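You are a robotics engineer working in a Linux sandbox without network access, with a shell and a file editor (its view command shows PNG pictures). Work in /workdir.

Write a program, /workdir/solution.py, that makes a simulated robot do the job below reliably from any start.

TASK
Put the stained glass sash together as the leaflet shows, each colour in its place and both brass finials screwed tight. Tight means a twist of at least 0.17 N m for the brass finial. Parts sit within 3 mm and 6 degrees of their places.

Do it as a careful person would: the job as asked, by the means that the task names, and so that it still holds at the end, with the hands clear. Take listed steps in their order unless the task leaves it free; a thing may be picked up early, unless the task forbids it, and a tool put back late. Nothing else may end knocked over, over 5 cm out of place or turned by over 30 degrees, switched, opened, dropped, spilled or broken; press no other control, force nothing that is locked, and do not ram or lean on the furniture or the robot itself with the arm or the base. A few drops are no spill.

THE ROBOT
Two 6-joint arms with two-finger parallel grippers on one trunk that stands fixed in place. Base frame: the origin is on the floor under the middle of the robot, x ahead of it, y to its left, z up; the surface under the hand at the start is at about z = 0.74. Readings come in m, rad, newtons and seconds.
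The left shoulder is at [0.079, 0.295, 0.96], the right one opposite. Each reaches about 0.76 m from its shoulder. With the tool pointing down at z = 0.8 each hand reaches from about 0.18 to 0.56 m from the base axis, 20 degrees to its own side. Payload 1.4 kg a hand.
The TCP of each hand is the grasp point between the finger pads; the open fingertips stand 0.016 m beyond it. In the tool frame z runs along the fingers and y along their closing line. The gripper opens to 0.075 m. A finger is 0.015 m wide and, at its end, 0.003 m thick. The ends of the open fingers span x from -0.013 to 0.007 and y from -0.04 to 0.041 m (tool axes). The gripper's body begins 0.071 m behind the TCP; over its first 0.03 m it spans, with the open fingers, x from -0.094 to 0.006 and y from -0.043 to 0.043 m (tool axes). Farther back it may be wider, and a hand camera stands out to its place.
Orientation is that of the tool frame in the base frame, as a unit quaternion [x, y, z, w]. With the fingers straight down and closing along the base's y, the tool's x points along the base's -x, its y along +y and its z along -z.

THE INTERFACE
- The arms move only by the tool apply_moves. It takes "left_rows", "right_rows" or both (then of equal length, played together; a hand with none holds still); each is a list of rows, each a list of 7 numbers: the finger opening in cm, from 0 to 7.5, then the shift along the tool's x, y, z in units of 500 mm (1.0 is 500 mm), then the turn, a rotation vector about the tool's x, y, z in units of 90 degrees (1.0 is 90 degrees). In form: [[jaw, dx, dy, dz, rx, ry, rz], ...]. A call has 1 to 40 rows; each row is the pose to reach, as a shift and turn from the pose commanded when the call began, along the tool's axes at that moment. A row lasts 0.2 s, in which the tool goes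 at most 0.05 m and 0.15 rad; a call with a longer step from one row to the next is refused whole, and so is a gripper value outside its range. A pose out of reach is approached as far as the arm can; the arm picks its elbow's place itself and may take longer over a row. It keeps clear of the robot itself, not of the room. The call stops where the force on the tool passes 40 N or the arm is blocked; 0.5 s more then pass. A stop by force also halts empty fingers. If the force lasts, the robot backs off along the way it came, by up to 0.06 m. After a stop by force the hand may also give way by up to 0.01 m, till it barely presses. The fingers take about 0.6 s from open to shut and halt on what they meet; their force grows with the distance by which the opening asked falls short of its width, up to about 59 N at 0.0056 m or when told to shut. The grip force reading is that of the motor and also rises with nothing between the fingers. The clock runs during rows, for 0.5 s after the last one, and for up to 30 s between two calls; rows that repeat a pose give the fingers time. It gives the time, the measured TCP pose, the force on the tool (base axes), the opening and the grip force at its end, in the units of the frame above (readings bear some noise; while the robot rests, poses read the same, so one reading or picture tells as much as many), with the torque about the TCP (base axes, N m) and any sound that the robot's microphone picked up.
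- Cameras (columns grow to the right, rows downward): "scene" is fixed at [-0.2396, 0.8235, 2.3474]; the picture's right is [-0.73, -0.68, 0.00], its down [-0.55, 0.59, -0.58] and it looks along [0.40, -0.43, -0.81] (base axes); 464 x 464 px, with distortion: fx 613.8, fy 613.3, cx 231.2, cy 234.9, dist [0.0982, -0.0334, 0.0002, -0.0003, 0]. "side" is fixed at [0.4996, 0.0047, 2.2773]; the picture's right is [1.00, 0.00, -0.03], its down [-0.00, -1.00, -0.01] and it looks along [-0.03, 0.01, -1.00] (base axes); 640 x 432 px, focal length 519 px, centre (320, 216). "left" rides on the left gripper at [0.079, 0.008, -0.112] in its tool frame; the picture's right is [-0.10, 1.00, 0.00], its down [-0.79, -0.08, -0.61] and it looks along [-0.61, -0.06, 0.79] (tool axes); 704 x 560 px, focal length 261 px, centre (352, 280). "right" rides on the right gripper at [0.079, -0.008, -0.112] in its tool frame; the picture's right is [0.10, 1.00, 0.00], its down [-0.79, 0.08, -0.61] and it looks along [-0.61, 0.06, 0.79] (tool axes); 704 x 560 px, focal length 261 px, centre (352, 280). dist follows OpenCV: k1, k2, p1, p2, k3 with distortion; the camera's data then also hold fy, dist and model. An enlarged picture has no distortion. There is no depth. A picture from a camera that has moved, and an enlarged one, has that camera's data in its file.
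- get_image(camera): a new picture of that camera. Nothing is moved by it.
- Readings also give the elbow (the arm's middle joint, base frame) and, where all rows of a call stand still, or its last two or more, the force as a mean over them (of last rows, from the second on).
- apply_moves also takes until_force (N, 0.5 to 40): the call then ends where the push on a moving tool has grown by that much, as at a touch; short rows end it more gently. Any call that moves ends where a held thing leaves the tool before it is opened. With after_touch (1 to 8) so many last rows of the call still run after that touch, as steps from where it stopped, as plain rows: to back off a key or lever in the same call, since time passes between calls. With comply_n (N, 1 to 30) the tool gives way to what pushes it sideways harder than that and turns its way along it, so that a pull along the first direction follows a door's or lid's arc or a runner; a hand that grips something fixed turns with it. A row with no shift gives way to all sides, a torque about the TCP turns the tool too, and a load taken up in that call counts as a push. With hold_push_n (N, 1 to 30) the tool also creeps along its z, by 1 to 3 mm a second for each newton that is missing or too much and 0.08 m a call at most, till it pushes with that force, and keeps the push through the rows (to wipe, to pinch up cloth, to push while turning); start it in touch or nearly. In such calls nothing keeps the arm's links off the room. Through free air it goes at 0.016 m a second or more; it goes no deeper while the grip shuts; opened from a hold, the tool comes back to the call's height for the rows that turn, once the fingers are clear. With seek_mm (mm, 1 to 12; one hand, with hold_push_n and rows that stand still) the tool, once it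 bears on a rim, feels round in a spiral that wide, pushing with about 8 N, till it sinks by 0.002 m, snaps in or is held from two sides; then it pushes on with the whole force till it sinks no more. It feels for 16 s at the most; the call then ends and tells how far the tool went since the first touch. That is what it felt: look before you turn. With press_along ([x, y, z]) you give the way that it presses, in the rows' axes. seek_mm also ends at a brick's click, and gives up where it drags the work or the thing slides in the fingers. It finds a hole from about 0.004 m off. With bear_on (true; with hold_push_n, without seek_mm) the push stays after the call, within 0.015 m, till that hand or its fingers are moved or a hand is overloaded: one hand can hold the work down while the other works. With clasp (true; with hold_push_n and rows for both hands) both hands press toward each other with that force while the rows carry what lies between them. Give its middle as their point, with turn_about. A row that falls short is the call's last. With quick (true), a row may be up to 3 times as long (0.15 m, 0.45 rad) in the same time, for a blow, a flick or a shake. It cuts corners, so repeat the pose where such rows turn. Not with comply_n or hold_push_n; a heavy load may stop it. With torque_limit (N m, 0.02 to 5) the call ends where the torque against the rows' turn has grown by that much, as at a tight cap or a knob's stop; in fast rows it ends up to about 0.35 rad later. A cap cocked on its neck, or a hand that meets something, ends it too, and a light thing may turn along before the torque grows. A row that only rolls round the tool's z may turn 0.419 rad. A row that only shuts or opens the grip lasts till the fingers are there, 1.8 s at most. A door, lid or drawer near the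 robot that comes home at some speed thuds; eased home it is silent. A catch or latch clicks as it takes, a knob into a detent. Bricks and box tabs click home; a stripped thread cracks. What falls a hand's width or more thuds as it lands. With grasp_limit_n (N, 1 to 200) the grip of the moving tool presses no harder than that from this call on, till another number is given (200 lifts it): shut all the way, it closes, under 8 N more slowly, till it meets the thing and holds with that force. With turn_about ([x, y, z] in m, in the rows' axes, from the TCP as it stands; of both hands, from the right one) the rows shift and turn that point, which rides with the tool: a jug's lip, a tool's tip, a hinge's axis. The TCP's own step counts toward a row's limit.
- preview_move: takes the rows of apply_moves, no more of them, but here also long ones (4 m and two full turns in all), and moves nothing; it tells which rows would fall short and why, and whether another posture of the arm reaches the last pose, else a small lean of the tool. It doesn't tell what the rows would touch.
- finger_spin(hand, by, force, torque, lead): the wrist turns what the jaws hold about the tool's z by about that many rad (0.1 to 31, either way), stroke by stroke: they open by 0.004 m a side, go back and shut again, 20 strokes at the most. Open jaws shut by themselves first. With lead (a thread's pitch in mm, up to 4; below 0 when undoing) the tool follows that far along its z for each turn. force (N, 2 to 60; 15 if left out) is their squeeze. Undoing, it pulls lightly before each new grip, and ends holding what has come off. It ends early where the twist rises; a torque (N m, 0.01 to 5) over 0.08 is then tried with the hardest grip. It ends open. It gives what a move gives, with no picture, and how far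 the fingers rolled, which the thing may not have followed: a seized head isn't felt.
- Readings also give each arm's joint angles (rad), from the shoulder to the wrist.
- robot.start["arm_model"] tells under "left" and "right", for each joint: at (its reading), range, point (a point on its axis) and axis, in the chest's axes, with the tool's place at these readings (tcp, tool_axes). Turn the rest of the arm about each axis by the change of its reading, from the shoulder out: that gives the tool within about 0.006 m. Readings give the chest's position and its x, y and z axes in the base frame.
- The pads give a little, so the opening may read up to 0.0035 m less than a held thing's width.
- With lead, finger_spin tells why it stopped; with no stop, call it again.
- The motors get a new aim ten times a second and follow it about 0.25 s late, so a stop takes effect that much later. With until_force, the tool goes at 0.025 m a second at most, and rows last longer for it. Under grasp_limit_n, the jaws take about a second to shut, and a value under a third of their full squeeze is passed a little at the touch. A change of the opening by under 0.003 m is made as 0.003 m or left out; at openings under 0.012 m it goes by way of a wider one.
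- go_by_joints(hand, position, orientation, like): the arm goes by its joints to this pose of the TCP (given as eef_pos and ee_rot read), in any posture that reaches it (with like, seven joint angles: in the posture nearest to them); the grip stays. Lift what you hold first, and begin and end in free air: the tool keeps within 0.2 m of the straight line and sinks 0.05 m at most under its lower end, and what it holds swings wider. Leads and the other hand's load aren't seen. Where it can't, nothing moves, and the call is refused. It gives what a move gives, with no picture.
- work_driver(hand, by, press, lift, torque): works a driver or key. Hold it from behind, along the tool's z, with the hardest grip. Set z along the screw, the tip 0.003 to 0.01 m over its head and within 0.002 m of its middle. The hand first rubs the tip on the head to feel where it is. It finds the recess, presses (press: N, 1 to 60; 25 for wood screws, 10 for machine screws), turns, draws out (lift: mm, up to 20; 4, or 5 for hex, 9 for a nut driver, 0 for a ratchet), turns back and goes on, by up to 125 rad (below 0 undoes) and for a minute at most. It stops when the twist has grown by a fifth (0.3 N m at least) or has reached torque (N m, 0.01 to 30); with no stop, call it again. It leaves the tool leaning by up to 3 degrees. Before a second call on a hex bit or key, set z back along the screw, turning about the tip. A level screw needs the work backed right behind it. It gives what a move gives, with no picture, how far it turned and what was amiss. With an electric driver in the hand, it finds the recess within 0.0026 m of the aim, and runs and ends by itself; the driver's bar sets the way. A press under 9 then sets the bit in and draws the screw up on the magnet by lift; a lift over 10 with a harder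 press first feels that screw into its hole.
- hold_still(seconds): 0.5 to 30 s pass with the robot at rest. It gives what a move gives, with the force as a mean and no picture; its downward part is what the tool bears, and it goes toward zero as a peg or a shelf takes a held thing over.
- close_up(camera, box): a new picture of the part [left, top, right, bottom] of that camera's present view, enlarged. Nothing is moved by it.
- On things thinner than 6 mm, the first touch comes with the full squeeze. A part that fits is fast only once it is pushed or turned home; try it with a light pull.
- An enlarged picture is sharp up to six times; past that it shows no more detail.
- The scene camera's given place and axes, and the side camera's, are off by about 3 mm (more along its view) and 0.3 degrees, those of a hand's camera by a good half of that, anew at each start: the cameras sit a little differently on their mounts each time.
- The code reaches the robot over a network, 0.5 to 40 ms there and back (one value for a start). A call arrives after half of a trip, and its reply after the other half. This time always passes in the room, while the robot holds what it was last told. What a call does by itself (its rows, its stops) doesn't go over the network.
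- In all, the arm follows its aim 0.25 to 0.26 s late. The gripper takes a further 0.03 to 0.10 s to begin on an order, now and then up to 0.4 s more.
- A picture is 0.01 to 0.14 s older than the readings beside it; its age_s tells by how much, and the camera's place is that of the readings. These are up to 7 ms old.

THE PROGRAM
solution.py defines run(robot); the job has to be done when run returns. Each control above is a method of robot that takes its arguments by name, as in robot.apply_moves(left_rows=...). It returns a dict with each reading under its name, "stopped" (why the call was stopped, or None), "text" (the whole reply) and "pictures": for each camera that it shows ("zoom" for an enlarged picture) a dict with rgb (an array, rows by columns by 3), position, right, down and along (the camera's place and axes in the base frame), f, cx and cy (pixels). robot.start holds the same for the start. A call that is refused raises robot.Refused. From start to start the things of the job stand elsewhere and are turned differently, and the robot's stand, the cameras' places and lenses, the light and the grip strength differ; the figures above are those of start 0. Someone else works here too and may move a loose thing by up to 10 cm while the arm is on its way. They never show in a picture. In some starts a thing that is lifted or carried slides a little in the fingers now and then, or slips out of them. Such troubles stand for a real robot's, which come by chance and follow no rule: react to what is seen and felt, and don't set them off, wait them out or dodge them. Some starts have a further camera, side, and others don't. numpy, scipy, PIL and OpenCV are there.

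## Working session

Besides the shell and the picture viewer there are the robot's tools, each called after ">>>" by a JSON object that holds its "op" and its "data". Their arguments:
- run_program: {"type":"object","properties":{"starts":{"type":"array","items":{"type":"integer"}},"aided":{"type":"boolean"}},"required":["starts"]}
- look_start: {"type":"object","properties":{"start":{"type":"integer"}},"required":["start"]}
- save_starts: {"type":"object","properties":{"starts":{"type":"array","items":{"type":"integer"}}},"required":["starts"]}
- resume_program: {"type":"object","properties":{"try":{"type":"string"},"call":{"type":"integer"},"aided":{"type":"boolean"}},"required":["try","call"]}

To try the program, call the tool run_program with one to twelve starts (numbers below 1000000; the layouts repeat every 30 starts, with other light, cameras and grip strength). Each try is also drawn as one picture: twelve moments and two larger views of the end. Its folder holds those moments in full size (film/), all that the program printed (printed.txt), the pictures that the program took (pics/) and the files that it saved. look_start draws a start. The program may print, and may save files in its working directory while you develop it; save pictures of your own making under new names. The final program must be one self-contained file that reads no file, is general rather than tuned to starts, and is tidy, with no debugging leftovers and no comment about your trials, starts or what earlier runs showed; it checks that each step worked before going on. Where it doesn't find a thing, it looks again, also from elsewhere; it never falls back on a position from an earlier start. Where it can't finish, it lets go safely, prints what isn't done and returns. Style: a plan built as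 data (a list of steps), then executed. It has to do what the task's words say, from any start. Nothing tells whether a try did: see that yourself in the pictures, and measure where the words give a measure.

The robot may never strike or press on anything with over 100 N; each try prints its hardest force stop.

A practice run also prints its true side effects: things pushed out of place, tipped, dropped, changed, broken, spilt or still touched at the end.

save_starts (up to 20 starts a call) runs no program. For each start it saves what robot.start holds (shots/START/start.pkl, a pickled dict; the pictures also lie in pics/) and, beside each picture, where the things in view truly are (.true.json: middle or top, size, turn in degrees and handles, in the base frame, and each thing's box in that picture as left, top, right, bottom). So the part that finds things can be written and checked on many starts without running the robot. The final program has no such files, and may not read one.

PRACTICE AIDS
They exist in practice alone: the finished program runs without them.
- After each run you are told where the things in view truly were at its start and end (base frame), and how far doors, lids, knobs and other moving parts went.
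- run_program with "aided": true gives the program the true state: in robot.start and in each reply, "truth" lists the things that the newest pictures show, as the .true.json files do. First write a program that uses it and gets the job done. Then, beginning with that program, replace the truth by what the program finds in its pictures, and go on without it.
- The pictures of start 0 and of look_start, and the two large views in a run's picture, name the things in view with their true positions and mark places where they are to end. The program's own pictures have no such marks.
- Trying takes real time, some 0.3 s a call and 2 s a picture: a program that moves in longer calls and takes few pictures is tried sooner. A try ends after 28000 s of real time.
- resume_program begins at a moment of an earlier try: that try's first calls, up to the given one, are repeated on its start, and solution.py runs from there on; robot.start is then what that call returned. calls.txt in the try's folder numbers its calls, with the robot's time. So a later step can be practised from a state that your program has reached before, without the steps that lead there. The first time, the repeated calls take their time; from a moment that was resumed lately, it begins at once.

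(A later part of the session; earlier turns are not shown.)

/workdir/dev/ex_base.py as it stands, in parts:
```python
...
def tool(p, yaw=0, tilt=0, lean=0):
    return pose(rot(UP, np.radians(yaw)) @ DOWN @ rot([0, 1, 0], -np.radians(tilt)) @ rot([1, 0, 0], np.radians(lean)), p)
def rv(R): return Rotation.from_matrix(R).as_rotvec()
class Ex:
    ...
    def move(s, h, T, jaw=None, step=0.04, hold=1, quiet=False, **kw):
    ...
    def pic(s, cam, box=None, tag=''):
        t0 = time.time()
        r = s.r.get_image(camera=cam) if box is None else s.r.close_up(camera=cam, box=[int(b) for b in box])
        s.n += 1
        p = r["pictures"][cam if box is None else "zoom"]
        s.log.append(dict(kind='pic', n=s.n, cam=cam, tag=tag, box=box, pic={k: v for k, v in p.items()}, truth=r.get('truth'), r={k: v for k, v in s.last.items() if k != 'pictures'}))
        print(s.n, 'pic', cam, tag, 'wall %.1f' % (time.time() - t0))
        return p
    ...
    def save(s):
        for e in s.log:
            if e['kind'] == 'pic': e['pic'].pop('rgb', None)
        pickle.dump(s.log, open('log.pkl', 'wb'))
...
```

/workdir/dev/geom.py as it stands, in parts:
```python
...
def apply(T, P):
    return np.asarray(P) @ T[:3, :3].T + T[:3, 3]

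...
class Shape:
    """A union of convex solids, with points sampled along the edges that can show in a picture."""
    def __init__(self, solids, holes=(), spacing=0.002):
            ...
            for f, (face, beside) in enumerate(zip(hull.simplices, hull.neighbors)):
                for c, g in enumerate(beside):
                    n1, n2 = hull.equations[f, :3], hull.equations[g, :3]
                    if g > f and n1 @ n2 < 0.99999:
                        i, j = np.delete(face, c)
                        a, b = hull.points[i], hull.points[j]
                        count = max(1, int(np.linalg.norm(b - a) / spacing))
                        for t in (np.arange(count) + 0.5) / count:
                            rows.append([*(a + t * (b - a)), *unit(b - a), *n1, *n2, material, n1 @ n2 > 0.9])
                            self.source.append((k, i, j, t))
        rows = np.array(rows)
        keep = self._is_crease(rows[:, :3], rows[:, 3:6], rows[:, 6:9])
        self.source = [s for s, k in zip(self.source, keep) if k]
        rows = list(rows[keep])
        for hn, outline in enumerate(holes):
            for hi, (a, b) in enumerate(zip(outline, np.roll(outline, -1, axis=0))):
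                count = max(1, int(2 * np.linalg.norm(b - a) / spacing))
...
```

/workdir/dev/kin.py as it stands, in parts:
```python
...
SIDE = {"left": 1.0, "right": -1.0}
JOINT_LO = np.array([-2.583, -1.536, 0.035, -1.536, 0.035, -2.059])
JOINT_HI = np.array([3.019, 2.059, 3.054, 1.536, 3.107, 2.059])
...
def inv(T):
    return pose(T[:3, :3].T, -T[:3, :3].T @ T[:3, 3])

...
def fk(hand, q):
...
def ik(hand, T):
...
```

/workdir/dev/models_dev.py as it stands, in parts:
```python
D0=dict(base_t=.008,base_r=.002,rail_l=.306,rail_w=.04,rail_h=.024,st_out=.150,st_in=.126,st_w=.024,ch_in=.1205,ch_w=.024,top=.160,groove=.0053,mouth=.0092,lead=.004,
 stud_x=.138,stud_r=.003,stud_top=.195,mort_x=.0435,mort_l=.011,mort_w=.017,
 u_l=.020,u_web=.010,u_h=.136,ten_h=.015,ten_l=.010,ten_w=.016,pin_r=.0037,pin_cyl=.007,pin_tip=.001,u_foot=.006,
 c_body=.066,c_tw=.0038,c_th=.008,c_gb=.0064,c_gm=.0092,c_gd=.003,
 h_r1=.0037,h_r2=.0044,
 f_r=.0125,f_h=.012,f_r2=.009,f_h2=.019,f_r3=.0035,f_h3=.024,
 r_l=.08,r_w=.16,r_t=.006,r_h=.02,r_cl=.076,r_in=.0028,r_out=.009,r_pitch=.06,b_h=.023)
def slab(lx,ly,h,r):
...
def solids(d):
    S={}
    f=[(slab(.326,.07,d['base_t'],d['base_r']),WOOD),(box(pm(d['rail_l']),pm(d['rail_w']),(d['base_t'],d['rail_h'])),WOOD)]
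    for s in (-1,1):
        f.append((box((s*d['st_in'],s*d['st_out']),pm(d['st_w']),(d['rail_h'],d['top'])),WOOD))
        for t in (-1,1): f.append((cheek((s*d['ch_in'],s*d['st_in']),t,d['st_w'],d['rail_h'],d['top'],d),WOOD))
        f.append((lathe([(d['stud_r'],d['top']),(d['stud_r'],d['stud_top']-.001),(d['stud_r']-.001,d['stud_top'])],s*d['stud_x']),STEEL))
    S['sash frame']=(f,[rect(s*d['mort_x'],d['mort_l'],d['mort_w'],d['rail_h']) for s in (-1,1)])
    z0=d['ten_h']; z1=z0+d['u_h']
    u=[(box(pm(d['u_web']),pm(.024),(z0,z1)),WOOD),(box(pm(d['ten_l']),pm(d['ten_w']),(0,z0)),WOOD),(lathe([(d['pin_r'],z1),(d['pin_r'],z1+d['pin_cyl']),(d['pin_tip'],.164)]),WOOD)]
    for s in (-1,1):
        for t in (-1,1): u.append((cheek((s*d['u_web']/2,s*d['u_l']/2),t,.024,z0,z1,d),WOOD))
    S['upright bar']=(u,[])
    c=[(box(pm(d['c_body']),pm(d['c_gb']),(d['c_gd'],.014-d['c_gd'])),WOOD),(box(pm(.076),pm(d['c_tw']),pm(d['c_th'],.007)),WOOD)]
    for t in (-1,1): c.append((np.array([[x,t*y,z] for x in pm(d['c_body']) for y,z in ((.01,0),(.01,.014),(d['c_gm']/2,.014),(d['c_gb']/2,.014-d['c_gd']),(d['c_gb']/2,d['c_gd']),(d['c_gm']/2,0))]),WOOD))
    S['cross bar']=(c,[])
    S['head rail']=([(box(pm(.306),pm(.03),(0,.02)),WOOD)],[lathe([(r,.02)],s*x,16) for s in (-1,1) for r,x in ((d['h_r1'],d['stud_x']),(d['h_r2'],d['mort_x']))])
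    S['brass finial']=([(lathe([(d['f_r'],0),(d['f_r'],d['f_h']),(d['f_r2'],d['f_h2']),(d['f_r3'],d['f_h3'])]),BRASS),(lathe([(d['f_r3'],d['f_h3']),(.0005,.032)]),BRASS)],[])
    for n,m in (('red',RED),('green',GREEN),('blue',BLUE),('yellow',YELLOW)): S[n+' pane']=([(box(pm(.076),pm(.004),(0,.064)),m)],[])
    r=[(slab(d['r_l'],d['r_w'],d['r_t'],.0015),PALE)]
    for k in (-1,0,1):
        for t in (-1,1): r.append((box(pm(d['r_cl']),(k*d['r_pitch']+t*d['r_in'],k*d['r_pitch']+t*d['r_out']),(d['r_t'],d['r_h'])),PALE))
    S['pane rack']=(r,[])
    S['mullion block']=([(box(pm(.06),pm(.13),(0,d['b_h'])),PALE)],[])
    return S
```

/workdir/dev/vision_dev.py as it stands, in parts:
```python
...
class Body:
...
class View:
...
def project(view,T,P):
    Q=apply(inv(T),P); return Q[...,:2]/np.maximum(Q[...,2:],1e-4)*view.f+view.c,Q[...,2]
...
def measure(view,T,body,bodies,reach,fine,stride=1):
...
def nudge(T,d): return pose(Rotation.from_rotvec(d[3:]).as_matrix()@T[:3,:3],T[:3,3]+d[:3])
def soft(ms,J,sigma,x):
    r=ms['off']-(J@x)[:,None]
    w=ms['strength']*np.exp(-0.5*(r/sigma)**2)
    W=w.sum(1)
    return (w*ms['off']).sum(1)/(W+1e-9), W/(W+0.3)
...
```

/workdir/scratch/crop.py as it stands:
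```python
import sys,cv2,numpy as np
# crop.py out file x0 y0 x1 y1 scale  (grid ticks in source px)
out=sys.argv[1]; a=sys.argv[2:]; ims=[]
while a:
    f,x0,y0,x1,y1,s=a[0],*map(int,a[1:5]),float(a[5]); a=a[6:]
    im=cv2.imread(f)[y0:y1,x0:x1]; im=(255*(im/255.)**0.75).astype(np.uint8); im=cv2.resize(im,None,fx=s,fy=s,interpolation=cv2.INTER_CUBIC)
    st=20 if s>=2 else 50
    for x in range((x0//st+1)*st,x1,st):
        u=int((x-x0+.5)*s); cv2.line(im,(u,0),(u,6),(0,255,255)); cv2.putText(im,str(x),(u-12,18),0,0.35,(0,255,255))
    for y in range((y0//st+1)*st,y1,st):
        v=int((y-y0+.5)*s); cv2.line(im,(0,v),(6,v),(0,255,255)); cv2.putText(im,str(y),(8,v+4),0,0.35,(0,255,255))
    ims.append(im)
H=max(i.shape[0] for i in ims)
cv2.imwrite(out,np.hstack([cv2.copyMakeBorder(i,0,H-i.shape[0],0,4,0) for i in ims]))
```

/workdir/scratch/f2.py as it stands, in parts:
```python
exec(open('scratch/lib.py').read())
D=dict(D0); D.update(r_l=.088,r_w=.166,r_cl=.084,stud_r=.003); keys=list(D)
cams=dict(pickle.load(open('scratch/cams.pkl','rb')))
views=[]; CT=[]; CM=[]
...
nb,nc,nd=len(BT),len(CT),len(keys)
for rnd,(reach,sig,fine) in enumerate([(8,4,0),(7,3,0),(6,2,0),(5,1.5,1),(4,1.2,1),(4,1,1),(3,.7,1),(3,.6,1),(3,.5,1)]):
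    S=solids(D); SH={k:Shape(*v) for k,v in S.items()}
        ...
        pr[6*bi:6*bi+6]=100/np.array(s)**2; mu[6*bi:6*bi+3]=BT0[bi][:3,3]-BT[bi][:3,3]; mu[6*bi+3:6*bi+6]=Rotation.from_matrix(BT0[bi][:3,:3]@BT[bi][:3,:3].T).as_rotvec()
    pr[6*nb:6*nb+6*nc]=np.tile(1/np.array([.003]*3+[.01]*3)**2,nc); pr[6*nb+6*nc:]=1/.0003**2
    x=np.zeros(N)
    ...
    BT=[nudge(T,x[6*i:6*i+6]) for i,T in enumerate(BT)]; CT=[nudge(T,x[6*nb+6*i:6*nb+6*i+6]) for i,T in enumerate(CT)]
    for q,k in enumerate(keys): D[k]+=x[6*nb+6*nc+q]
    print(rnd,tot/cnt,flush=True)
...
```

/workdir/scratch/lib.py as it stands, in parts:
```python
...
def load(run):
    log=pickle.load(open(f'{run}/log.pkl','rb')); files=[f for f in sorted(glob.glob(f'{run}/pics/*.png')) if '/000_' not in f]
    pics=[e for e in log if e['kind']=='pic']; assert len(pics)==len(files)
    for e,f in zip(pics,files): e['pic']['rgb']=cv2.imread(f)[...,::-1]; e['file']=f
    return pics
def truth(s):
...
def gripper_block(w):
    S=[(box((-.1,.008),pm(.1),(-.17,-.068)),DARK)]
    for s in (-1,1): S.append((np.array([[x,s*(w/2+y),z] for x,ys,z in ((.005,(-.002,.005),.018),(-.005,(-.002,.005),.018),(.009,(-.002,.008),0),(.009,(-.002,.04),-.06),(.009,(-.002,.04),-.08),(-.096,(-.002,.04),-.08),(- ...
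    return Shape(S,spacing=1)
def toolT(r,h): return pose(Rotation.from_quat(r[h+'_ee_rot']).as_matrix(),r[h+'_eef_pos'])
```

View /workdir/scratch/a.png

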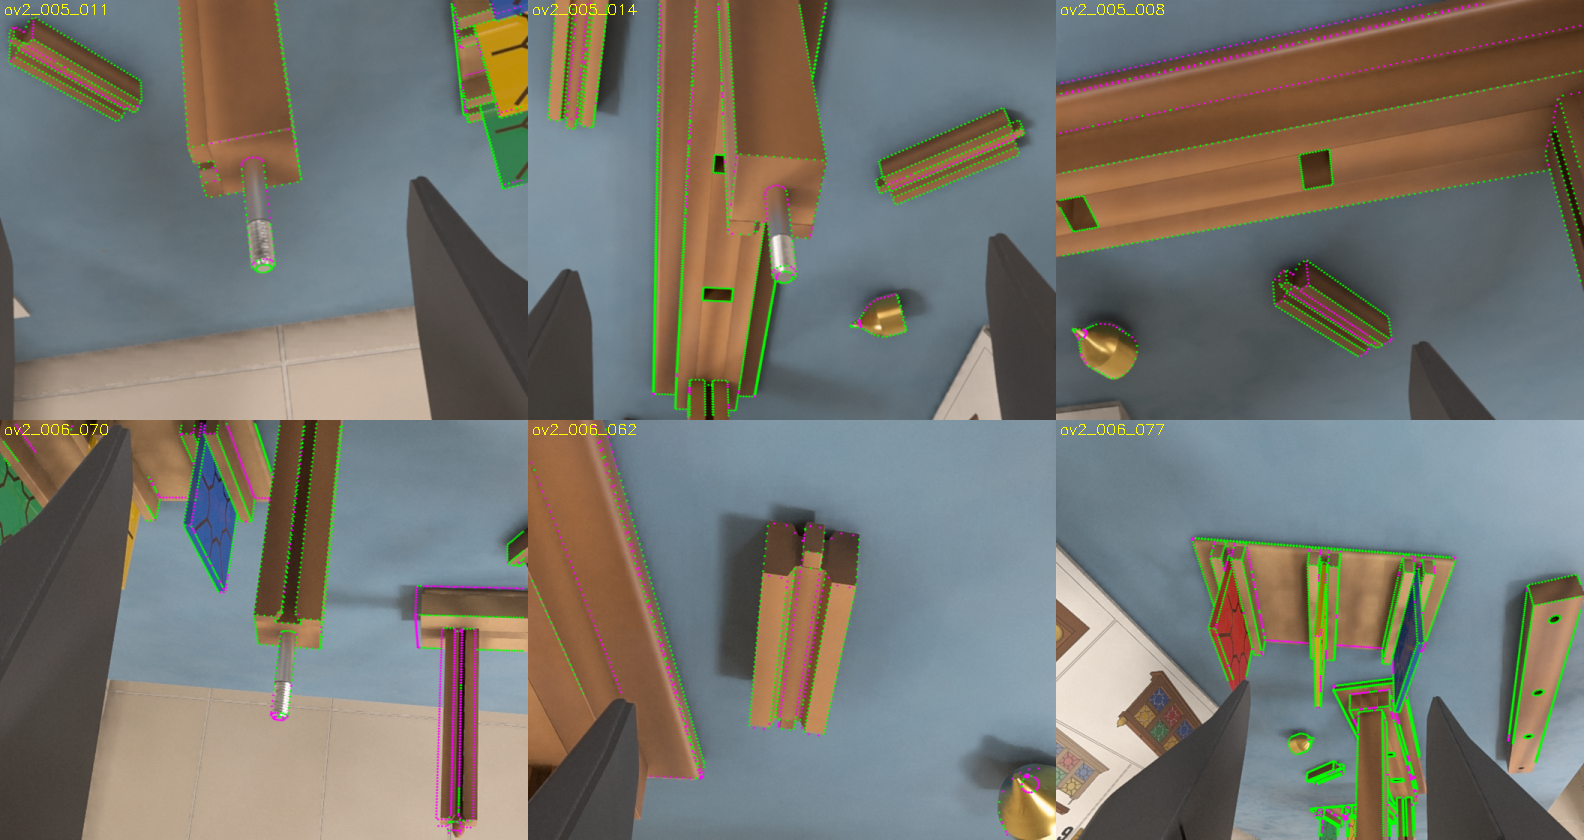

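```bash
cd /workdir; sed -i "s/slab(d\['r_l'\],d\['r_w'\],d\['r_t'\],.0015)/slab(d['r_l'],d['r_w'],d['r_t'],d['r_r'])/; s/r_pitch=.06,/r_pitch=.06,r_r=.002,/" dev/models_dev.py
python3 - <<'E'
s=open('/workdir/scratch/f2.py').read()
s=s.replace("D.update(r_l=.088,r_w=.166,r_cl=.084,stud_r=.003)","D.update(base_t=.008,base_r=.003,rail_h=.025,st_out=.148,ch_in=.121,top=.1625,groove=.005,mouth=.009,lead=.003,stud_x=.136,mort_l=.0104,mort_w=.0164,u_h=.137,ten_h=.017,pin_r=.004,pin_cyl=.005,c_th=.007,c_tw=.004,c_gd=.0035,f_r=.012,f_h=.0135,f_r3=.0026,f_h3=.026,r_l=.09,r_w=.17,r_cl=.09,r_h=.0185,r_out=.0098)")
s=s.replace("(8,4,0),(7,3,0),(6,2,0),(5,1.5,1)","(8,4,0),(6,2,0),(5,1.5,0)").replace("    for q,k in enumerate(keys): D[k]+=x[6*nb+6*nc+q]","    for q,k in enumerate(keys): D[k]+=x[6*nb+6*nc+q]*(rnd>=3)").replace("pr[6*nb+6*nc:]=1/.0003**2","pr[6*nb+6*nc:]=1/(.0003 if rnd>=3 else 1e-6)**2")
open('/workdir/scratch/f2.py','w').write(s)
E
python3 scratch/f2.py | tail -2; python3 scratch/crop.py scratch/a.png scratch/ov2_006_062.png 0 300 260 520 2 scratch/ov2_005_008.png 300 180 400 270 4  runs/006_start0/pics/072_zoom.png 320 160 440 240 4 scratch/ov2_006_065.png 280 210 480 430 2
```

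```text
7 0.5366378832580925
base_t=6.28(0.03) base_r=0.97(0.03) rail_l=305.97(0.12) rail_w=40.09(0.02) rail_h=25.42(0.03) st_out=148.07(0.03) st_in=126.19(0.05) st_w=23.75(0.02) ch_in=121.09(0.02) ch_w=24.00(0.30) top=162.59(0.04) groove=4.99(0.04) mouth=9.09(0.11) lead=3.10(0.11) stud_x=136.10(0.03) stud_r=3.00(0.01) stud_top=194.71(0.04) mort_x=43.70(0.02) mort_l=10.29(0.04) mort_w=16.47(0.06) u_l=19.86(0.05) u_web=9.89(0.15) u_h=136.44(0.19) ten_h=17.71(0.18) ten_l=10.00(0.30) ten_w=16.00(0.30) pin_r=4.37(0.07) pin_cyl=5.04(0.17) pin_tip=1.66(0.10) u_foot=6.00(0.30) c_body=65.61(0.05) c_tw=6.55(0.04) c_th=7.28(0.07) c_gb=6.68(0.03) c_gm=9.39(0.03) c_gd=3.33(0.04) h_r1=3.50(0.04) h_r2=4.52(0.04) f_r=11.99(0.04) f_h=13.83(0.10) f_r2=9.12(0.18) f_h2=19.09(0.23) f_r3=2.42(0.05) f_h3=26.68(0.09) r_l=89.94(0.06) r_w=169.95(0.07) r_t=5.97(0.04) r_h=19.12(0.03) r_cl=89.51(0.05) r_in=2.80(0.02) r_out=9.90(0.02) r_pitch=60.10(0.02) r_r=3.12(0.06) b_h=22.93(0.15)
```

View /workdir/scratch/a.png

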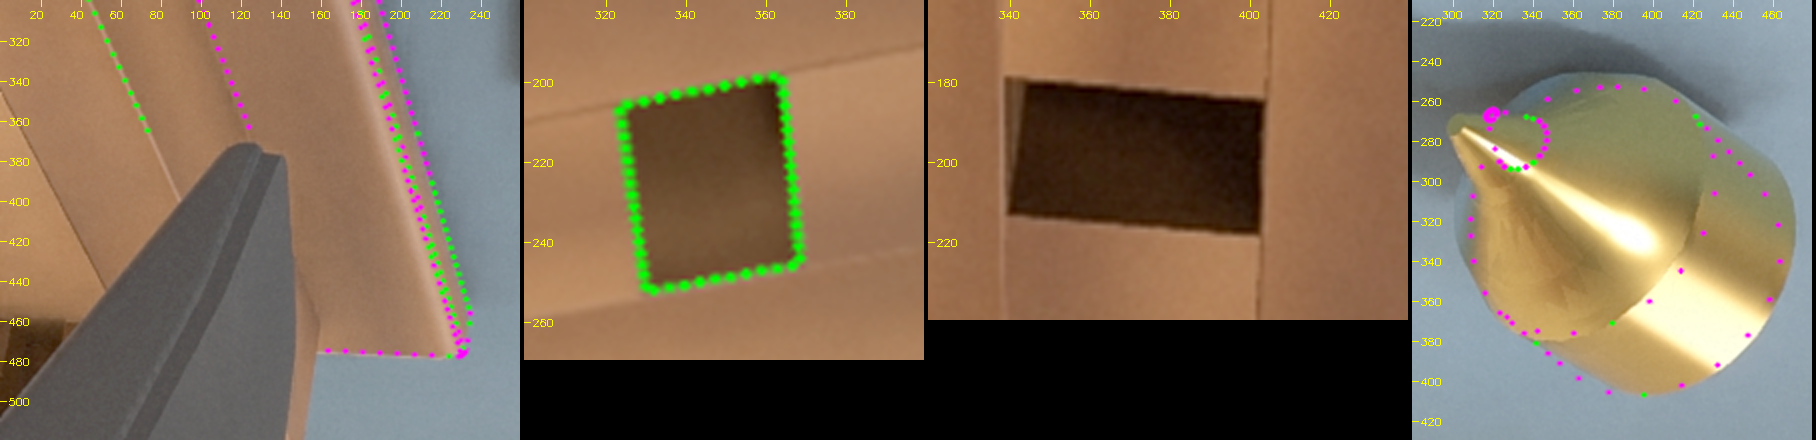

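```bash
cd /workdir; sed -i 's/n1 @ n2 > 0.9\]/n1 @ n2 > 0.85]/' dev/geom.py; sed -i 's/base_t=.008,base_r=.003/base_t=.007,base_r=.002,r_r=.0029/; s/^    for q,k in enumerate(keys): D\[k\]+=x\[6\*nb+6\*nc+q\]\*(rnd>=3)/    for q,k in enumerate(keys): D[k]+=x[6*nb+6*nc+q]*(rnd>=3)*(k not in ("c_tw","r_r"))/' scratch/f2.py;  python3 scratch/f2.py | tail -1
cat > dev/ex3.py <<'E'
def run(robot):
    e = Ex(robot); rng = np.random.default_rng(1)
    def jmove(h, q, quiet=True, hold=1):
        q0 = ik(h, e.cmd[h]); n = 1
        while True:
            Ts = [fk(h, q0 + (q - q0) * f)[0] for f in np.arange(n + 1) / n]
            if all(np.linalg.norm(a[:3, 3] - b[:3, 3]) < .045 and np.linalg.norm(rv(a[:3, :3].T @ b[:3, :3])) < .14 for a, b in zip(Ts, Ts[1:])): break
            n += 1
        rows = []
        for T in Ts[1:] + [Ts[-1]] * hold:
            D = inv(e.cmd[h]) @ T; rows.append([float(v) for v in (7.5, *(D[:3, 3] / .5), *(rv(D[:3, :3]) / (np.pi / 2)))])
        r = robot.apply_moves(**{h + "_rows": rows}); e.last = r; e.cmd[h] = Ts[-1]
        e.log.append(dict(kind='move', hand=h, cmd=Ts[-1], q0=q0, q=q, r={k: v for k, v in r.items() if k != 'pictures'}))
    for h, o in (("left", "right"), ("right", "left")):
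        s = SIDE[h]
        e.move(o, tool((0.26, -s * 0.47, 1.0), -s * 20), quiet=True)
        e.move(h, tool((0.35, s * 0.2, 1.0), -s * 20), quiet=True)
        k = 0
        while k < 30:
            p = np.array([rng.uniform(.3, .6), s * rng.uniform(-.1, .3), rng.uniform(0.97, 1.03)])
            if k >= 20: p = np.array([rng.uniform(.28, .4), s * rng.uniform(-.05, .15), rng.uniform(0.82, .88)])
            T = tool(p, rng.uniform(-100, 100), rng.uniform(-5, 40 if k < 20 else 20), rng.uniform(-25, 25))
            q = ik(h, T)
            if q is None or np.any(q < JOINT_LO + .1) or np.any(q > JOINT_HI - .06) or q[2] < 0.5: continue
            look = T[:3, :3] @ [-.4, 0, .9]; g = p[:2] + look[:2] * (p[2] - .65) / -look[2] + T[:2, 0] * .08
            if not (.35 < g[0] < .7 and abs(g[1]) < .25): continue
            if k == 20: e.move(h, tool((0.33, s * 0.1, 1.0), -s * 20), quiet=True)
            jmove(h, q); e.pic(h, tag='rand'); k += 1
        T = tool((0.36, s * 0.05, 0.93), -s * 40, 0); q = ik(h, T); jmove(h, q)
        for j in range(6):
            for d in ([.08, .04, 0, -.04, -.08, -.04, 0]):
                q1 = q.copy(); q1[j] += d * (0.7 if j == 3 else 1); jmove(h, q1)
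                if h == "left": e.pic(h, tag='j%d' % j)
        e.move(h, tool((0.33, s * 0.1, 1.0), -s * 20), quiet=True)
    e.save()
E
cat dev/kin.py dev/ex_base.py dev/ex3.py | sed "s/^        print(s.n, 'pic'.*//" > solution.py
```

```text
base_t=8.28(0.05) base_r=3.68(0.05) rail_l=306.39(0.12) rail_w=40.13(0.02) rail_h=25.85(0.03) st_out=148.03(0.03) st_in=126.17(0.05) st_w=23.73(0.02) ch_in=121.05(0.03) ch_w=24.00(0.30) top=162.85(0.04) groove=4.98(0.04) mouth=9.07(0.12) lead=3.41(0.20) stud_x=136.07(0.03) stud_r=3.00(0.01) stud_top=194.94(0.04) mort_x=43.68(0.02) mort_l=10.30(0.04) mort_w=16.44(0.06) u_l=19.86(0.05) u_web=9.89(0.15) u_h=136.36(0.19) ten_h=17.77(0.18) ten_l=10.00(0.30) ten_w=16.00(0.30) pin_r=4.33(0.08) pin_cyl=5.09(0.24) pin_tip=1.69(0.10) u_foot=6.00(0.30) c_body=65.64(0.05) c_tw=4.00(0.05) c_th=7.25(0.09) c_gb=6.72(0.03) c_gm=9.41(0.03) c_gd=3.16(0.04) h_r1=3.49(0.04) h_r2=4.53(0.04) f_r=11.98(0.04) f_h=13.98(0.21) f_r2=9.11(0.18) f_h2=19.02(0.23) f_r3=2.65(0.06) f_h3=26.49(0.09) r_l=90.12(0.09) r_w=170.14(0.10) r_t=6.28(0.04) r_h=19.40(0.03) r_cl=89.47(0.05) r_in=2.81(0.02) r_out=9.90(0.02) r_pitch=60.07(0.02) r_r=2.90(0.09) b_h=22.92(0.15)
```

>>> {"op": "run_program", "data": {"starts": [15,20]}}

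```text
start 15: the program ran to its end; ended at 230 s after 256 calls; force stops 0; side effects: none; picture: runs/007_start15/film.png
truly, at the start (base frame, m): sash frame middle [0.661, 0.074, 0.837], turned -166.0 degrees; upright bar middle [0.51, 0.373, 0.828], turned -120.0 degrees; upright bar middle [0.571, 0.338, 0.828], turned -120.0 degrees; blue pane middle [0.471, 0.23, 0.778], turned -99.0 degrees; red pane middle [0.595, -0.309, 0.778], turned -112.0 degrees; blue pane middle [0.484, -0.265, 0.778], turned -112.0 degrees; yellow pane middle [0.54, -0.287, 0.778], turned -112.0 degrees; green pane middle [0.589, 0.212, 0.778], turned -99.0 degrees; yellow pane middle [0.53, 0.221, 0.778], turned -99.0 degrees; cross bar middle [0.479, -0.158, 0.747], turned 133.0 degrees; cross bar middle [0.346, 0.173, 0.747], turned 62.0 degrees; cross bar middle [0.714, -0.057, 0.747], turned -91.0 degrees; head rail middle [0.336, -0.041, 0.75], turned -96.0 degrees; brass finial middle [0.393, 0.271, 0.752], turned 111.0 degrees; brass finial middle [0.548, -0.13, 0.752], turned -109.0 degrees; mullion block middle [0.541, 0.356, 0.751], turned -120.0 degrees
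truly, at the end (base frame, m): sash frame middle [0.661, 0.074, 0.837], turned -166.0 degrees; upright bar middle [0.51, 0.373, 0.828], turned -120.0 degrees; upright bar middle [0.571, 0.338, 0.828], turned -120.0 degrees; blue pane middle [0.471, 0.23, 0.778], turned -99.0 degrees; red pane middle [0.595, -0.309, 0.778], turned -112.0 degrees; blue pane middle [0.484, -0.265, 0.778], turned -112.0 degrees; yellow pane middle [0.54, -0.287, 0.778], turned -112.0 degrees; green pane middle [0.589, 0.212, 0.778], turned -99.0 degrees; yellow pane middle [0.53, 0.221, 0.778], turned -99.0 degrees; cross bar middle [0.479, -0.158, 0.747], turned 133.0 degrees; cross bar middle [0.346, 0.173, 0.747], turned 62.0 degrees; cross bar middle [0.714, -0.057, 0.747], turned -91.0 degrees; head rail middle [0.336, -0.041, 0.75], turned -96.0 degrees; brass finial middle [0.393, 0.271, 0.752], turned 111.0 degrees; brass finial middle [0.548, -0.13, 0.752], turned -109.0 degrees; pane rack middle [0.54, -0.287, 0.75], turned -112.0 degrees

start 20: the program ran to its end; ended at 234 s after 256 calls; force stops 0; side effects: none; picture: runs/007_start20/film.png
truly, at the start (base frame, m): sash frame middle [0.614, 0.023, 0.837], turned -159.0 degrees; upright bar middle [0.53, 0.374, 0.828], turned -96.0 degrees; upright bar middle [0.6, 0.366, 0.828], turned -96.0 degrees; blue pane middle [0.491, 0.202, 0.778], turned -100.0 degrees; red pane middle [0.59, -0.315, 0.778], turned -90.0 degrees; blue pane middle [0.47, -0.315, 0.778], turned -90.0 degrees; yellow pane middle [0.53, -0.315, 0.778], turned -90.0 degrees; green pane middle [0.609, 0.18, 0.778], turned -100.0 degrees; yellow pane middle [0.55, 0.191, 0.778], turned -100.0 degrees; cross bar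 middle [0.326, 0.181, 0.747], turned -93.0 degrees; cross bar middle [0.538, -0.149, 0.747], turned 6.0 degrees; cross bar middle [0.626, -0.409, 0.747], turned 33.0 degrees; head rail middle [0.322, -0.059, 0.75], turned 80.0 degrees; brass finial middle [0.389, 0.217, 0.752], turned -126.0 degrees; brass finial middle [0.668, -0.297, 0.752], turned -74.0 degrees; pane rack middle [0.53, -0.315, 0.75], turned -90.0 degrees
truly, at the end (base frame, m): sash frame middle [0.614, 0.023, 0.837], turned -159.0 degrees; upright bar middle [0.53, 0.374, 0.828], turned -96.0 degrees; upright bar middle [0.6, 0.366, 0.828], turned -96.0 degrees; blue pane middle [0.491, 0.202, 0.778], turned -100.0 degrees; red pane middle [0.59, -0.315, 0.778], turned -90.0 degrees; blue pane middle [0.47, -0.315, 0.778], turned -90.0 degrees; yellow pane middle [0.53, -0.315, 0.778], turned -90.0 degrees; green pane middle [0.609, 0.18, 0.778], turned -100.0 degrees; yellow pane middle [0.55, 0.191, 0.778], turned -100.0 degrees; cross bar middle [0.326, 0.181, 0.747], turned -93.0 degrees; cross bar middle [0.538, -0.149, 0.747], turned 6.0 degrees; cross bar middle [0.626, -0.409, 0.747], turned 33.0 degrees; head rail middle [0.322, -0.059, 0.75], turned 80.0 degrees; brass finial middle [0.389, 0.217, 0.752], turned -126.0 degrees; brass finial middle [0.668, -0.297, 0.752], turned -74.0 degrees; pane rack middle [0.53, -0.315, 0.75], turned -90.0 degrees
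```

```bash
cd /workdir; cat >> dev/models_dev.py <<'E'
D0.update(base_t=.008,base_r=.0035,rail_l=.306,rail_w=.04,rail_h=.026,st_out=.148,st_in=.1261,st_w=.0239,ch_in=.1211,top=.163,groove=.005,mouth=.009,lead=.0033,stud_x=.136,stud_top=.195,mort_x=.0437,mort_l=.0104,mort_w=.0165,
 u_h=.137,ten_h=.017,pin_r=.0043,pin_cyl=.005,pin_tip=.0016,c_body=.0657,c_tw=.004,c_th=.0072,c_gb=.0067,c_gm=.0094,c_gd=.0033,h_r1=.0035,h_r2=.0045,f_r=.012,f_h=.014,f_r2=.0091,f_h2=.019,f_r3=.0026,f_h3=.0265,
 r_l=.09,r_w=.17,r_t=.006,r_r=.0029,r_h=.0195,r_cl=.0896,r_in=.0028,r_out=.0099)
E
cat > scratch/f3.py <<'E'
exec(open('scratch/lib.py').read())
import sys
run,start=sys.argv[1],int(sys.argv[2])
SH={k:Shape(*v,spacing=.003) for k,v in solids(D0).items()}
TB=truth(start); bodies=[Body(n,SH[n],T) for n,T in TB]; BT0=[T.copy() for _,T in TB]
gb=gripper_block(.075); views=[]; pics=load(run)
for e in pics:
    v=View(e['pic']); v.rgb=v.rgb.astype(np.uint8); v.Tt=toolT(e['r'],e['cam']); v.M=inv(v.T)@v.Tt; T=v.T.copy()
    for reach,sig in ((35,20),(25,12),(16,7),(10,4),(6,2),(4,1.2)):
        v.blockers=[Body('g',gb,T@v.M)]
        ms=[m for m in (measure(v,T,b,bodies,reach,False,3) for b in bodies) if m]
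        m={k:np.concatenate([a[k] for a in ms]) for k in ms[0]}
        J=-np.hstack([m['G'],np.cross(m['P']-T[:3,3],m['G'])]); x=np.zeros(6)
        for it in range(8):
            y,w=soft(m,J,sig,x); w=w/sig**2
            x=np.linalg.solve(J.T@(J*w[:,None])+np.diag(1/np.array([.003]*3+[.02]*3)**2),J.T@(w*y))
        T=nudge(T,x)
    v.C=T; views.append(v)
nb,nc=len(bodies),len(views)
for reach,sig,fine in [(4,1.2,0),(3,.7,1),(3,.5,1)]:
    N=6*nb+6*nc; blocks=[]
    for ci,v in enumerate(views):
        T=v.C; v.blockers=[Body('g',gb,T@v.M)]
        for bi,b in enumerate(bodies):
            m=measure(v,T,b,bodies,reach,fine,1)
            if not m: continue
            J=np.hstack([m['G'],np.cross(m['P']-b.T[:3,3],m['G']),-m['G'],-np.cross(m['P']-T[:3,3],m['G'])])
            blocks.append((m,J,np.r_[6*bi:6*bi+6,6*nb+6*ci:6*nb+6*ci+6],ci))
    pr=np.zeros(N); mu=np.zeros(N)
    for bi,b in enumerate(bodies):
        s=[.0006,.0006,.0001,.0005,.0005,.006]
        if 'pane' in b.name.split()[-1] or 'upright' in b.name: s=[.001,.001,.0003,.03,.03,.02]
        if 'finial' in b.name: s=[.002,.002,.001,.05,.05,.05]
        pr[6*bi:6*bi+6]=100/np.array(s)**2; mu[6*bi:6*bi+3]=BT0[bi][:3,3]-b.T[:3,3]; mu[6*bi+3:6*bi+6]=Rotation.from_matrix(BT0[bi][:3,:3]@b.T[:3,:3].T).as_rotvec()
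    pr[6*nb:]=np.tile(1/np.array([.003]*3+[.01]*3)**2,nc); x=np.zeros(N)
    for it in range(5):
        A=np.diag(pr); g=pr*mu; tot=np.zeros(nc); cnt=np.zeros(nc)
        for m,J,cols,ci in blocks:
            y,w=soft(m,J,sig,x[cols]); tot[ci]+=w.sum(); cnt[ci]+=len(w); w=w/sig**2
            A[np.ix_(cols,cols)]+=J.T@(J*w[:,None]); g[cols]+=J.T@(w*y)
        x=np.linalg.solve(A,g)
    for i,b in enumerate(bodies): b.T=nudge(b.T,x[6*i:6*i+6])
    for i,v in enumerate(views): v.C=nudge(v.C,x[6*nb+6*i:6*nb+6*i+6])
print(np.round(tot/cnt,2))
pickle.dump([dict(hand=e['cam'],tag=e['tag'],read=v.Tt,camread=v.T,cam=v.C,M=v.M,q=np.delete(e['r'][e['cam']+'_joint angles'],2),inl=t) for e,v,t in zip(pics,views,tot/cnt)],open(run+'/cal.pkl','wb'))
E
export OMP_NUM_THREADS=1 OPENBLAS_NUM_THREADS=1; (python3 scratch/f3.py runs/007_start15 15 & python3 scratch/f3.py runs/007_start20 20; wait)
cat > scratch/a3.py <<'E'
exec(open('scratch/lib.py').read())
for run in ['runs/007_start15','runs/007_start20']:
    log=pickle.load(open(run+'/log.pkl','rb'))
    for h in SIDE:
        L=[e for e in log if e['kind']=='move' and e['hand']==h and 'q' in e]
        qm=np.array([np.delete(e['r'][h+'_joint angles'],2) for e in L]); qc=np.array([e['q'] for e in L]); dq=qc-np.array([e['q0'] for e in L])
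        err=(qc-qm)*1000
        print(run,h)
        for j in range(6):
            a,b=err[:30,j][dq[:30,j]>.1],err[:30,j][dq[:30,j]<-.1]
            print('  j',j,'up %.1f±%.1f down %.1f±%.1f'%(a.mean(),a.std(),b.mean(),b.std()),'  small:',np.round(err[31+7*j:38+7*j,j]).astype(int))
E
python3 scratch/a3.py
```

```text
[0.52 0.54 0.5  0.46 0.49 0.54 0.47 0.49 0.53 0.48 0.48 0.49 0.54 0.51 0.48 0.49 0.52 0.54 0.49 0.48 0.51 0.53 0.53 0.46 0.55 0.5  0.49 0.54 0.56 0.5  0.52 0.5  0.49 0.51 0.52 0.52 0.51 0.49 0.49
 0.5  0.5  0.51 0.5  0.5  0.51 0.51 0.5  0.5  0.5  0.51 0.5  0.5  0.51 0.5  0.5  0.49 0.49 0.5  0.51 0.5  0.5  0.49 0.5  0.5  0.5  0.51 0.51 0.5  0.5  0.49 0.5  0.49 0.49 0.51 0.5  0.46 0.47 0.52
 0.52 0.46 0.5  0.46 0.53 0.52 0.55 0.53 0.53 0.51 0.56 0.51 0.51 0.46 0.5  0.52 0.55 0.52 0.5  0.52 0.5  0.54 0.53 0.56]
[0.5  0.53 0.5  0.49 0.5  0.51 0.49 0.5  0.48 0.5  0.48 0.47 0.48 0.51 0.48 0.49 0.48 0.52 0.48 0.5  0.49 0.49 0.51 0.45 0.51 0.51 0.51 0.53 0.48 0.44 0.48 0.47 0.48 0.49 0.51 0.51 0.49 0.47 0.47
 0.48 0.49 0.49 0.5  0.48 0.46 0.45 0.47 0.51 0.5  0.5  0.49 0.46 0.47 0.48 0.5  0.51 0.5  0.49 0.5  0.47 0.47 0.48 0.49 0.49 0.48 0.47 0.47 0.48 0.5  0.49 0.5  0.48 0.55 0.58 0.54 0.53 0.54 0.57
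 0.59 0.54 0.56 0.51 0.59 0.57 0.57 0.58 0.54 0.57 0.58 0.57 0.58 0.54 0.57 0.58 0.58 0.56 0.56 0.58 0.58 0.57 0.55 0.59]
runs/007_start15 left
  j 0 up 1.7±3.2 down -3.4±1.7   small: [ 0 -7 -5 -5 -3  6  4]
  j 1 up 14.4±2.2 down -12.2±2.9   small: [  9 -24 -17 -17 -15  22  18]
  j 2 up 7.4±2.6 down -14.5±5.7   small: [ -2 -18  -7  -9 -18   1  19]
  j 3 up 13.6±3.4 down -7.9±4.3   small: [  9  -8 -14  -7 -10   0   7]
  j 4 up 8.3±3.5 down -10.3±2.3   small: [ 10  -7 -12 -10 -12   6   7]
  j 5 up 6.4±2.2 down -5.2±2.5   small: [  7 -10  -8  -6  -6   4   7]
runs/007_start15 right
  j 0 up 2.1±2.1 down -2.8±2.3   small: [ 2 -5 -5 -5 -5  4  2]
  j 1 up 12.5±4.6 down -11.9±3.2   small: [ 21 -17 -15 -13 -15  22  11]
  j 2 up 6.3±3.2 down -14.4±7.4   small: [ -6 -13 -18 -13 -18  -4   3]
  j 3 up 6.3±4.5 down -4.2±3.8   small: [ 4 -7 -5 -5  4  4 13]
  j 4 up 7.7±2.0 down -10.9±3.3   small: [ 10  -7 -10  -8 -10   7   7]
  j 5 up 9.8±2.3 down -7.9±2.7   small: [ 7 -5 -5 -6 -8  6 11]
runs/007_start20 left
  j 0 up 2.1±4.1 down -4.0±2.0   small: [ 2 -3 -5 -5 -3  4  7]
  j 1 up 8.6±5.8 down -9.1±5.2   small: [ 18 -17 -12 -17 -15  15  14]
  j 2 up 6.0±8.1 down -10.6±11.5   small: [  1 -16  -9  -7 -16  14  12]
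  j 3 up 7.2±5.5 down -5.5±5.2   small: [ 14  -8  -8 -12 -10   7   9]
  j 4 up 8.6±2.6 down -10.5±3.9   small: [  9  -7 -10 -12 -10   4   4]
  j 5 up 6.7±2.9 down -8.3±2.7   small: [  5  -5 -10  -8  -8   8   9]
runs/007_start20 right
  j 0 up 4.6±1.6 down -2.5±3.2   small: [ 4 -3 -3 -1 -3  6  4]
  j 1 up 15.7±4.7 down -10.7±3.3   small: [ 23 -17 -17 -20 -24  15  13]
  j 2 up 4.7±4.5 down -17.3±7.3   small: [  1 -11 -11  -6 -25  -7   0]
  j 3 up 9.4±4.4 down -4.2±4.2   small: [  6  -7 -10  -8  -9   7   2]
  j 4 up 7.4±2.3 down -8.3±3.7   small: [  5  -5  -7  -8 -12   6   9]
  j 5 up 7.5±1.9 down -4.8±2.9   small: [ 5 -5 -6 -3 -3  9  9]
```

```bash
cd /workdir; cat > scratch/a4.py <<'E'
exec(open('scratch/lib.py').read())
from scipy.optimize import least_squares
rv=lambda R:Rotation.from_matrix(R).as_rotvec()
def jac(h,q):
    T0,_=fk(h,q); J=[]
    for j in range(6):
        q1=q.copy(); q1[j]+=1e-6; T,_=fk(h,q1); J.append(np.r_[T[:3,3]-T0[:3,3],rv(T[:3,:3]@T0[:3,:3].T)]/1e-6)
    return np.array(J).T
def grav(h,q):
    def U(q):
        T,P=fk(h,q); return 9.81*(1.2*(P[0]+P[1])[2]/2+1.0*(P[1]+P[2])[2]/2+.45*P[2][2]+.4*P[3][2]+.6*apply(T,[-.044,0,-.1])[2])
    return np.array([(U(q+1e-6*np.eye(6)[j])-U(q))/1e-6 for j in range(6)])
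for run in ['runs/007_start15','runs/007_start20']:
    C=pickle.load(open(run+'/cal.pkl','rb'))
    log=pickle.load(open(run+'/log.pkl','rb')); prev=[]; 
    for e in log:
        if e['kind']=='move': last=e
        else: prev.append(last)
    for h in SIDE:
        L=[(c,p) for c,p in zip(C,prev) if c['hand']==h]; M=L[0][0]['M']
        qr=np.array([ik(h,c['camread']@M) for c,p in L]); qt=np.array([ik(h,c['cam']@M) for c,p in L]); G=np.array([grav(h,q) for q in qr]); d=np.sign([p['q']-p['q0'] for c,p in L])
        print(run,h)
        if len(L)>30:
            for j in range(6): print(' j',j,'true-read mrad',np.round(((qt-qr)*1000)[30+7*j:37+7*j,j],1))
        for name in ['off+mount','+sag','+dir','+gear']:
            def res(x):
                r=[]
                for k in range(30):
                    q=qr[k]+x[:6]
                    if name!='off+mount': q=q-x[12:18]*G[k]
                    if name in('+dir','+gear'): q=q-x[18:24]*d[k]
                    if name=='+gear': q=q+x[24:30]*(qr[k]-qr[:30].mean(0))
                    T=fk(h,q)[0]@nudge(np.eye(4),x[6:12]); T=nudge(T,x[30:36]*[1,1,1,0,0,0]); Tt=L[k][0]['cam']@M
                    r.append(np.r_[(T[:3,3]-Tt[:3,3])*1000,rv(T[:3,:3]@Tt[:3,:3].T)*300])
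                return np.r_[np.ravel(r),x[:30]*10,x[30:]*1000]
            s=least_squares(res,np.zeros(36)); r=s.fun[:180].reshape(-1,6)
            print('  ',name,'rms mm',r[:,:3].std(0).round(2),'deg',np.degrees(r[:,3:].std(0)/300).round(2))
            if name in('+dir','+gear'): print('      ',np.round(s.x.reshape(6,6)*1000,1).tolist())
E
python3 scratch/a4.py
```

```text
runs/007_start15 left
 j 0 true-read mrad [-8.8 -4.5 -4.3 -3.6 -3.2 -9.4 -8.7]
 j 1 true-read mrad [44.3 45.5 44.6 43.6 42.4 40.7 41.9]
 j 2 true-read mrad [-54.9 -56.2 -60.  -60.9 -61.2 -59.6 -59.6]
 j 3 true-read mrad [67.1 66.1 69.1 67.7 70.7 68.1 66.6]
 j 4 true-read mrad [13.4 16.6 17.6 20.  19.9 16.3 14.5]
 j 5 true-read mrad [-41.7 -39.4 -38.8 -39.5 -39.1 -40.9 -40.5]
   off+mount rms mm [0.92 1.4  0.99] deg [0.26 0.1  0.13]
   +sag rms mm [0.8  1.38 1.01] deg [0.25 0.07 0.13]
   +dir rms mm [0.74 1.2  0.96] deg [0.25 0.08 0.11]
       [[0.1, 4.1, -13.5, 41.5, 13.5, -18.5], [1.3, -0.1, -0.1, 1.9, 1.6, 18.5], [-0.0, 0.9, 1.6, 10.1, -7.6, -0.0], [2.4, 0.9, -0.0, 0.4, 1.2, 1.4], [-0.0, 0.0, 0.0, -0.0, 0.0, 0.0], [6.6, -1.0, 0.3, 0.0, 0.0, 0.0]]
   +gear rms mm [0.75 1.08 0.95] deg [0.25 0.08 0.13]
       [[0.3, -5.7, -22.4, 43.3, 13.6, -18.5], [1.5, -0.0, -0.3, 1.8, 1.6, 18.5], [0.0, 2.8, 2.2, 8.6, -2.8, -0.0], [1.7, 0.8, 0.1, 0.4, 1.3, 0.7], [-7.1, -11.5, 5.0, 2.9, 1.0, -2.0], [5.8, -0.4, 0.2, 0.0, 0.0, 0.0]]
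runs/007_start15 right
   off+mount rms mm [0.56 0.88 1.41] deg [0.2  0.13 0.15]
   +sag rms mm [0.55 0.82 0.99] deg [0.19 0.14 0.15]
   +dir rms mm [0.52 0.69 0.96] deg [0.18 0.13 0.09]
       [[-3.8, -20.5, 25.4, -24.2, -17.4, -0.7], [1.4, 1.4, -0.9, 0.9, -0.1, -0.8], [-0.0, 1.3, -4.0, 13.8, -5.0, 0.0], [1.5, -0.2, 0.6, 0.1, 1.5, 1.1], [-0.0, 0.0, 0.0, 0.0, -0.0, 0.0], [-4.3, -1.0, -1.0, 0.0, 0.0, 0.0]]
   +gear rms mm [0.56 0.72 0.89] deg [0.17 0.12 0.09]
       [[-3.6, -40.8, 23.5, -20.7, -18.3, -0.6], [1.4, 1.3, -0.5, 0.9, -0.1, -0.6], [-0.0, 4.0, -4.2, 11.8, 44.0, 0.0], [1.5, -0.2, 0.7, 0.1, 1.6, 1.2], [0.4, -16.2, 2.6, -0.5, 18.2, 0.3], [-4.3, -1.1, -1.3, 0.0, 0.0, 0.0]]
runs/007_start20 left
 j 0 true-read mrad [17.8 19.7 18.8 17.2 15.8 11.4 13.5]
 j 1 true-read mrad [-36.5 -34.4 -36.9 -37.3 -36.9 -38.6 -38.5]
 j 2 true-read mrad [63.7 69.2 68.9 68.2 70.7 67.6 69.1]
 j 3 true-read mrad [-75.5 -75.5 -74.1 -72.9 -69.4 -73.6 -72.9]
 j 4 true-read mrad [10.9 14.3 15.  15.8 16.4 12.2 11.7]
 j 5 true-read mrad [69.  70.5 70.8 70.6 70.4 70.1 69.7]
   off+mount rms mm [0.9  0.94 1.5 ] deg [0.26 0.14 0.15]
   +sag rms mm [0.91 1.05 1.26] deg [0.25 0.13 0.15]
   +dir rms mm [0.85 1.01 1.24] deg [0.25 0.13 0.12]
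       [[6.6, -25.0, 12.9, -36.7, 11.9, 27.9], [-1.2, -0.8, 0.5, 2.3, -9.6, -27.9], [0.0, 2.1, -0.7, 8.9, 12.8, -0.0], [1.0, 0.2, 0.1, 0.4, 0.9, 0.5], [-0.0, -0.0, -0.0, -0.0, 0.0, -0.0], [-6.7, 0.6, -1.1, 0.0, 0.0, 0.0]]
   +gear rms mm [0.82 0.88 1.23] deg [0.25 0.14 0.14]
       [[6.8, -44.1, 26.8, -37.7, 11.7, 28.0], [-1.2, -0.8, 1.0, 2.3, -10.0, -27.9], [0.0, 4.1, -2.7, 14.4, 1.1, -0.0], [1.7, 0.1, 0.1, 0.5, 0.9, -0.7], [7.1, -10.0, 3.8, 6.2, -3.5, -1.5], [-5.8, 0.1, -1.0, 0.0, 0.0, 0.0]]
runs/007_start20 right
   off+mount rms mm [0.55 0.84 0.86] deg [0.14 0.09 0.13]
   +sag rms mm [0.54 0.75 0.64] deg [0.13 0.09 0.13]
   +dir rms mm [0.4  0.53 0.62] deg [0.12 0.07 0.06]
       [[0.1, -11.5, 11.8, -5.2, 0.6, -0.1], [5.5, 0.4, -2.6, 2.4, 3.9, -0.1], [0.0, 0.8, -1.6, 11.5, 0.6, -0.0], [2.1, 0.4, 0.6, 0.4, 1.3, 0.8], [0.0, 0.0, 0.0, -0.0, -0.0, 0.0], [-0.7, -0.5, -0.3, 0.0, 0.0, 0.0]]
   +gear rms mm [0.43 0.56 0.53] deg [0.12 0.06 0.06]
       [[0.4, -21.6, 7.1, -3.1, 0.1, 0.1], [5.5, 0.4, -2.4, 2.4, 3.9, 0.1], [0.0, 2.2, -1.1, 10.9, 27.8, -0.0], [2.1, 0.5, 0.8, 0.3, 1.3, 0.8], [0.0, -6.7, 3.2, 1.1, 10.0, -0.0], [-0.8, -0.6, -0.4, 0.0, 0.0, 0.0]]
```

```bash
cd /workdir
cat > scratch/g1.py <<'E'
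exec(open('scratch/lib.py').read())
cams=dict(pickle.load(open('scratch/cams.pkl','rb')))
pics=load('runs/006_start0'); out=[]
for k in (0,2,4,6):
    e,z=pics[k],pics[k+1]; T=cams[e['file']]; Tl=toolT(e['r'],'left')
    Tl=nudge(Tl,np.r_[np.array([3.9,-2.3,-2])/1000,np.radians([.56,-3.4,2.74])]) if k<4 else nudge(Tl,np.r_[np.array([1,-3,-1.3])/1000,np.radians([1.2,-1.8,2.6])])
    # rectify onto the tool's mid plane
    res=.0005
    a=np.arange(-.13,.13,res); zz=np.arange(-.2,.03,res); A,Z=np.meshgrid(a,zz)
    P=np.stack([A,0*A,Z],-1) if k<4 else np.stack([0*A-.0,A,Z],-1)
    for src in (z,):
        v=View(src['pic']); uv,_=project(v,T,apply(Tl,P)); im=cv2.remap(v.rgb,*np.float32(uv).transpose(2,0,1),cv2.INTER_LINEAR); im=(255*(im/255)**.55).astype(np.uint8)
        for g in np.arange(-.12,.13,.02): u=int((g+.13)/res); im[::4,u]=(255,255,0); cv2.putText(im,'%d'%round(g*1000),(u-10,10),0,.33,(255,255,0))
        for g in np.arange(-.18,.03,.02): u=int((g+.2)/res); im[u,::4]=(255,255,0); cv2.putText(im,'%d'%round(g*1000),(0,u),0,.33,(255,255,0))
        out.append(im)
cv2.imwrite('scratch/a.png',np.hstack([out[1],out[2],out[3]])[...,::-1])
# leaflet final picture in all starts
E
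python3 scratch/g1.py; python3 scratch/crop.py scratch/b.png runs/005_start0/pics/065_right.png 260 250 440 420 3 shots/17/pics/000_side.png 0 0 640 432 1.2
```

```text
(no output)
```

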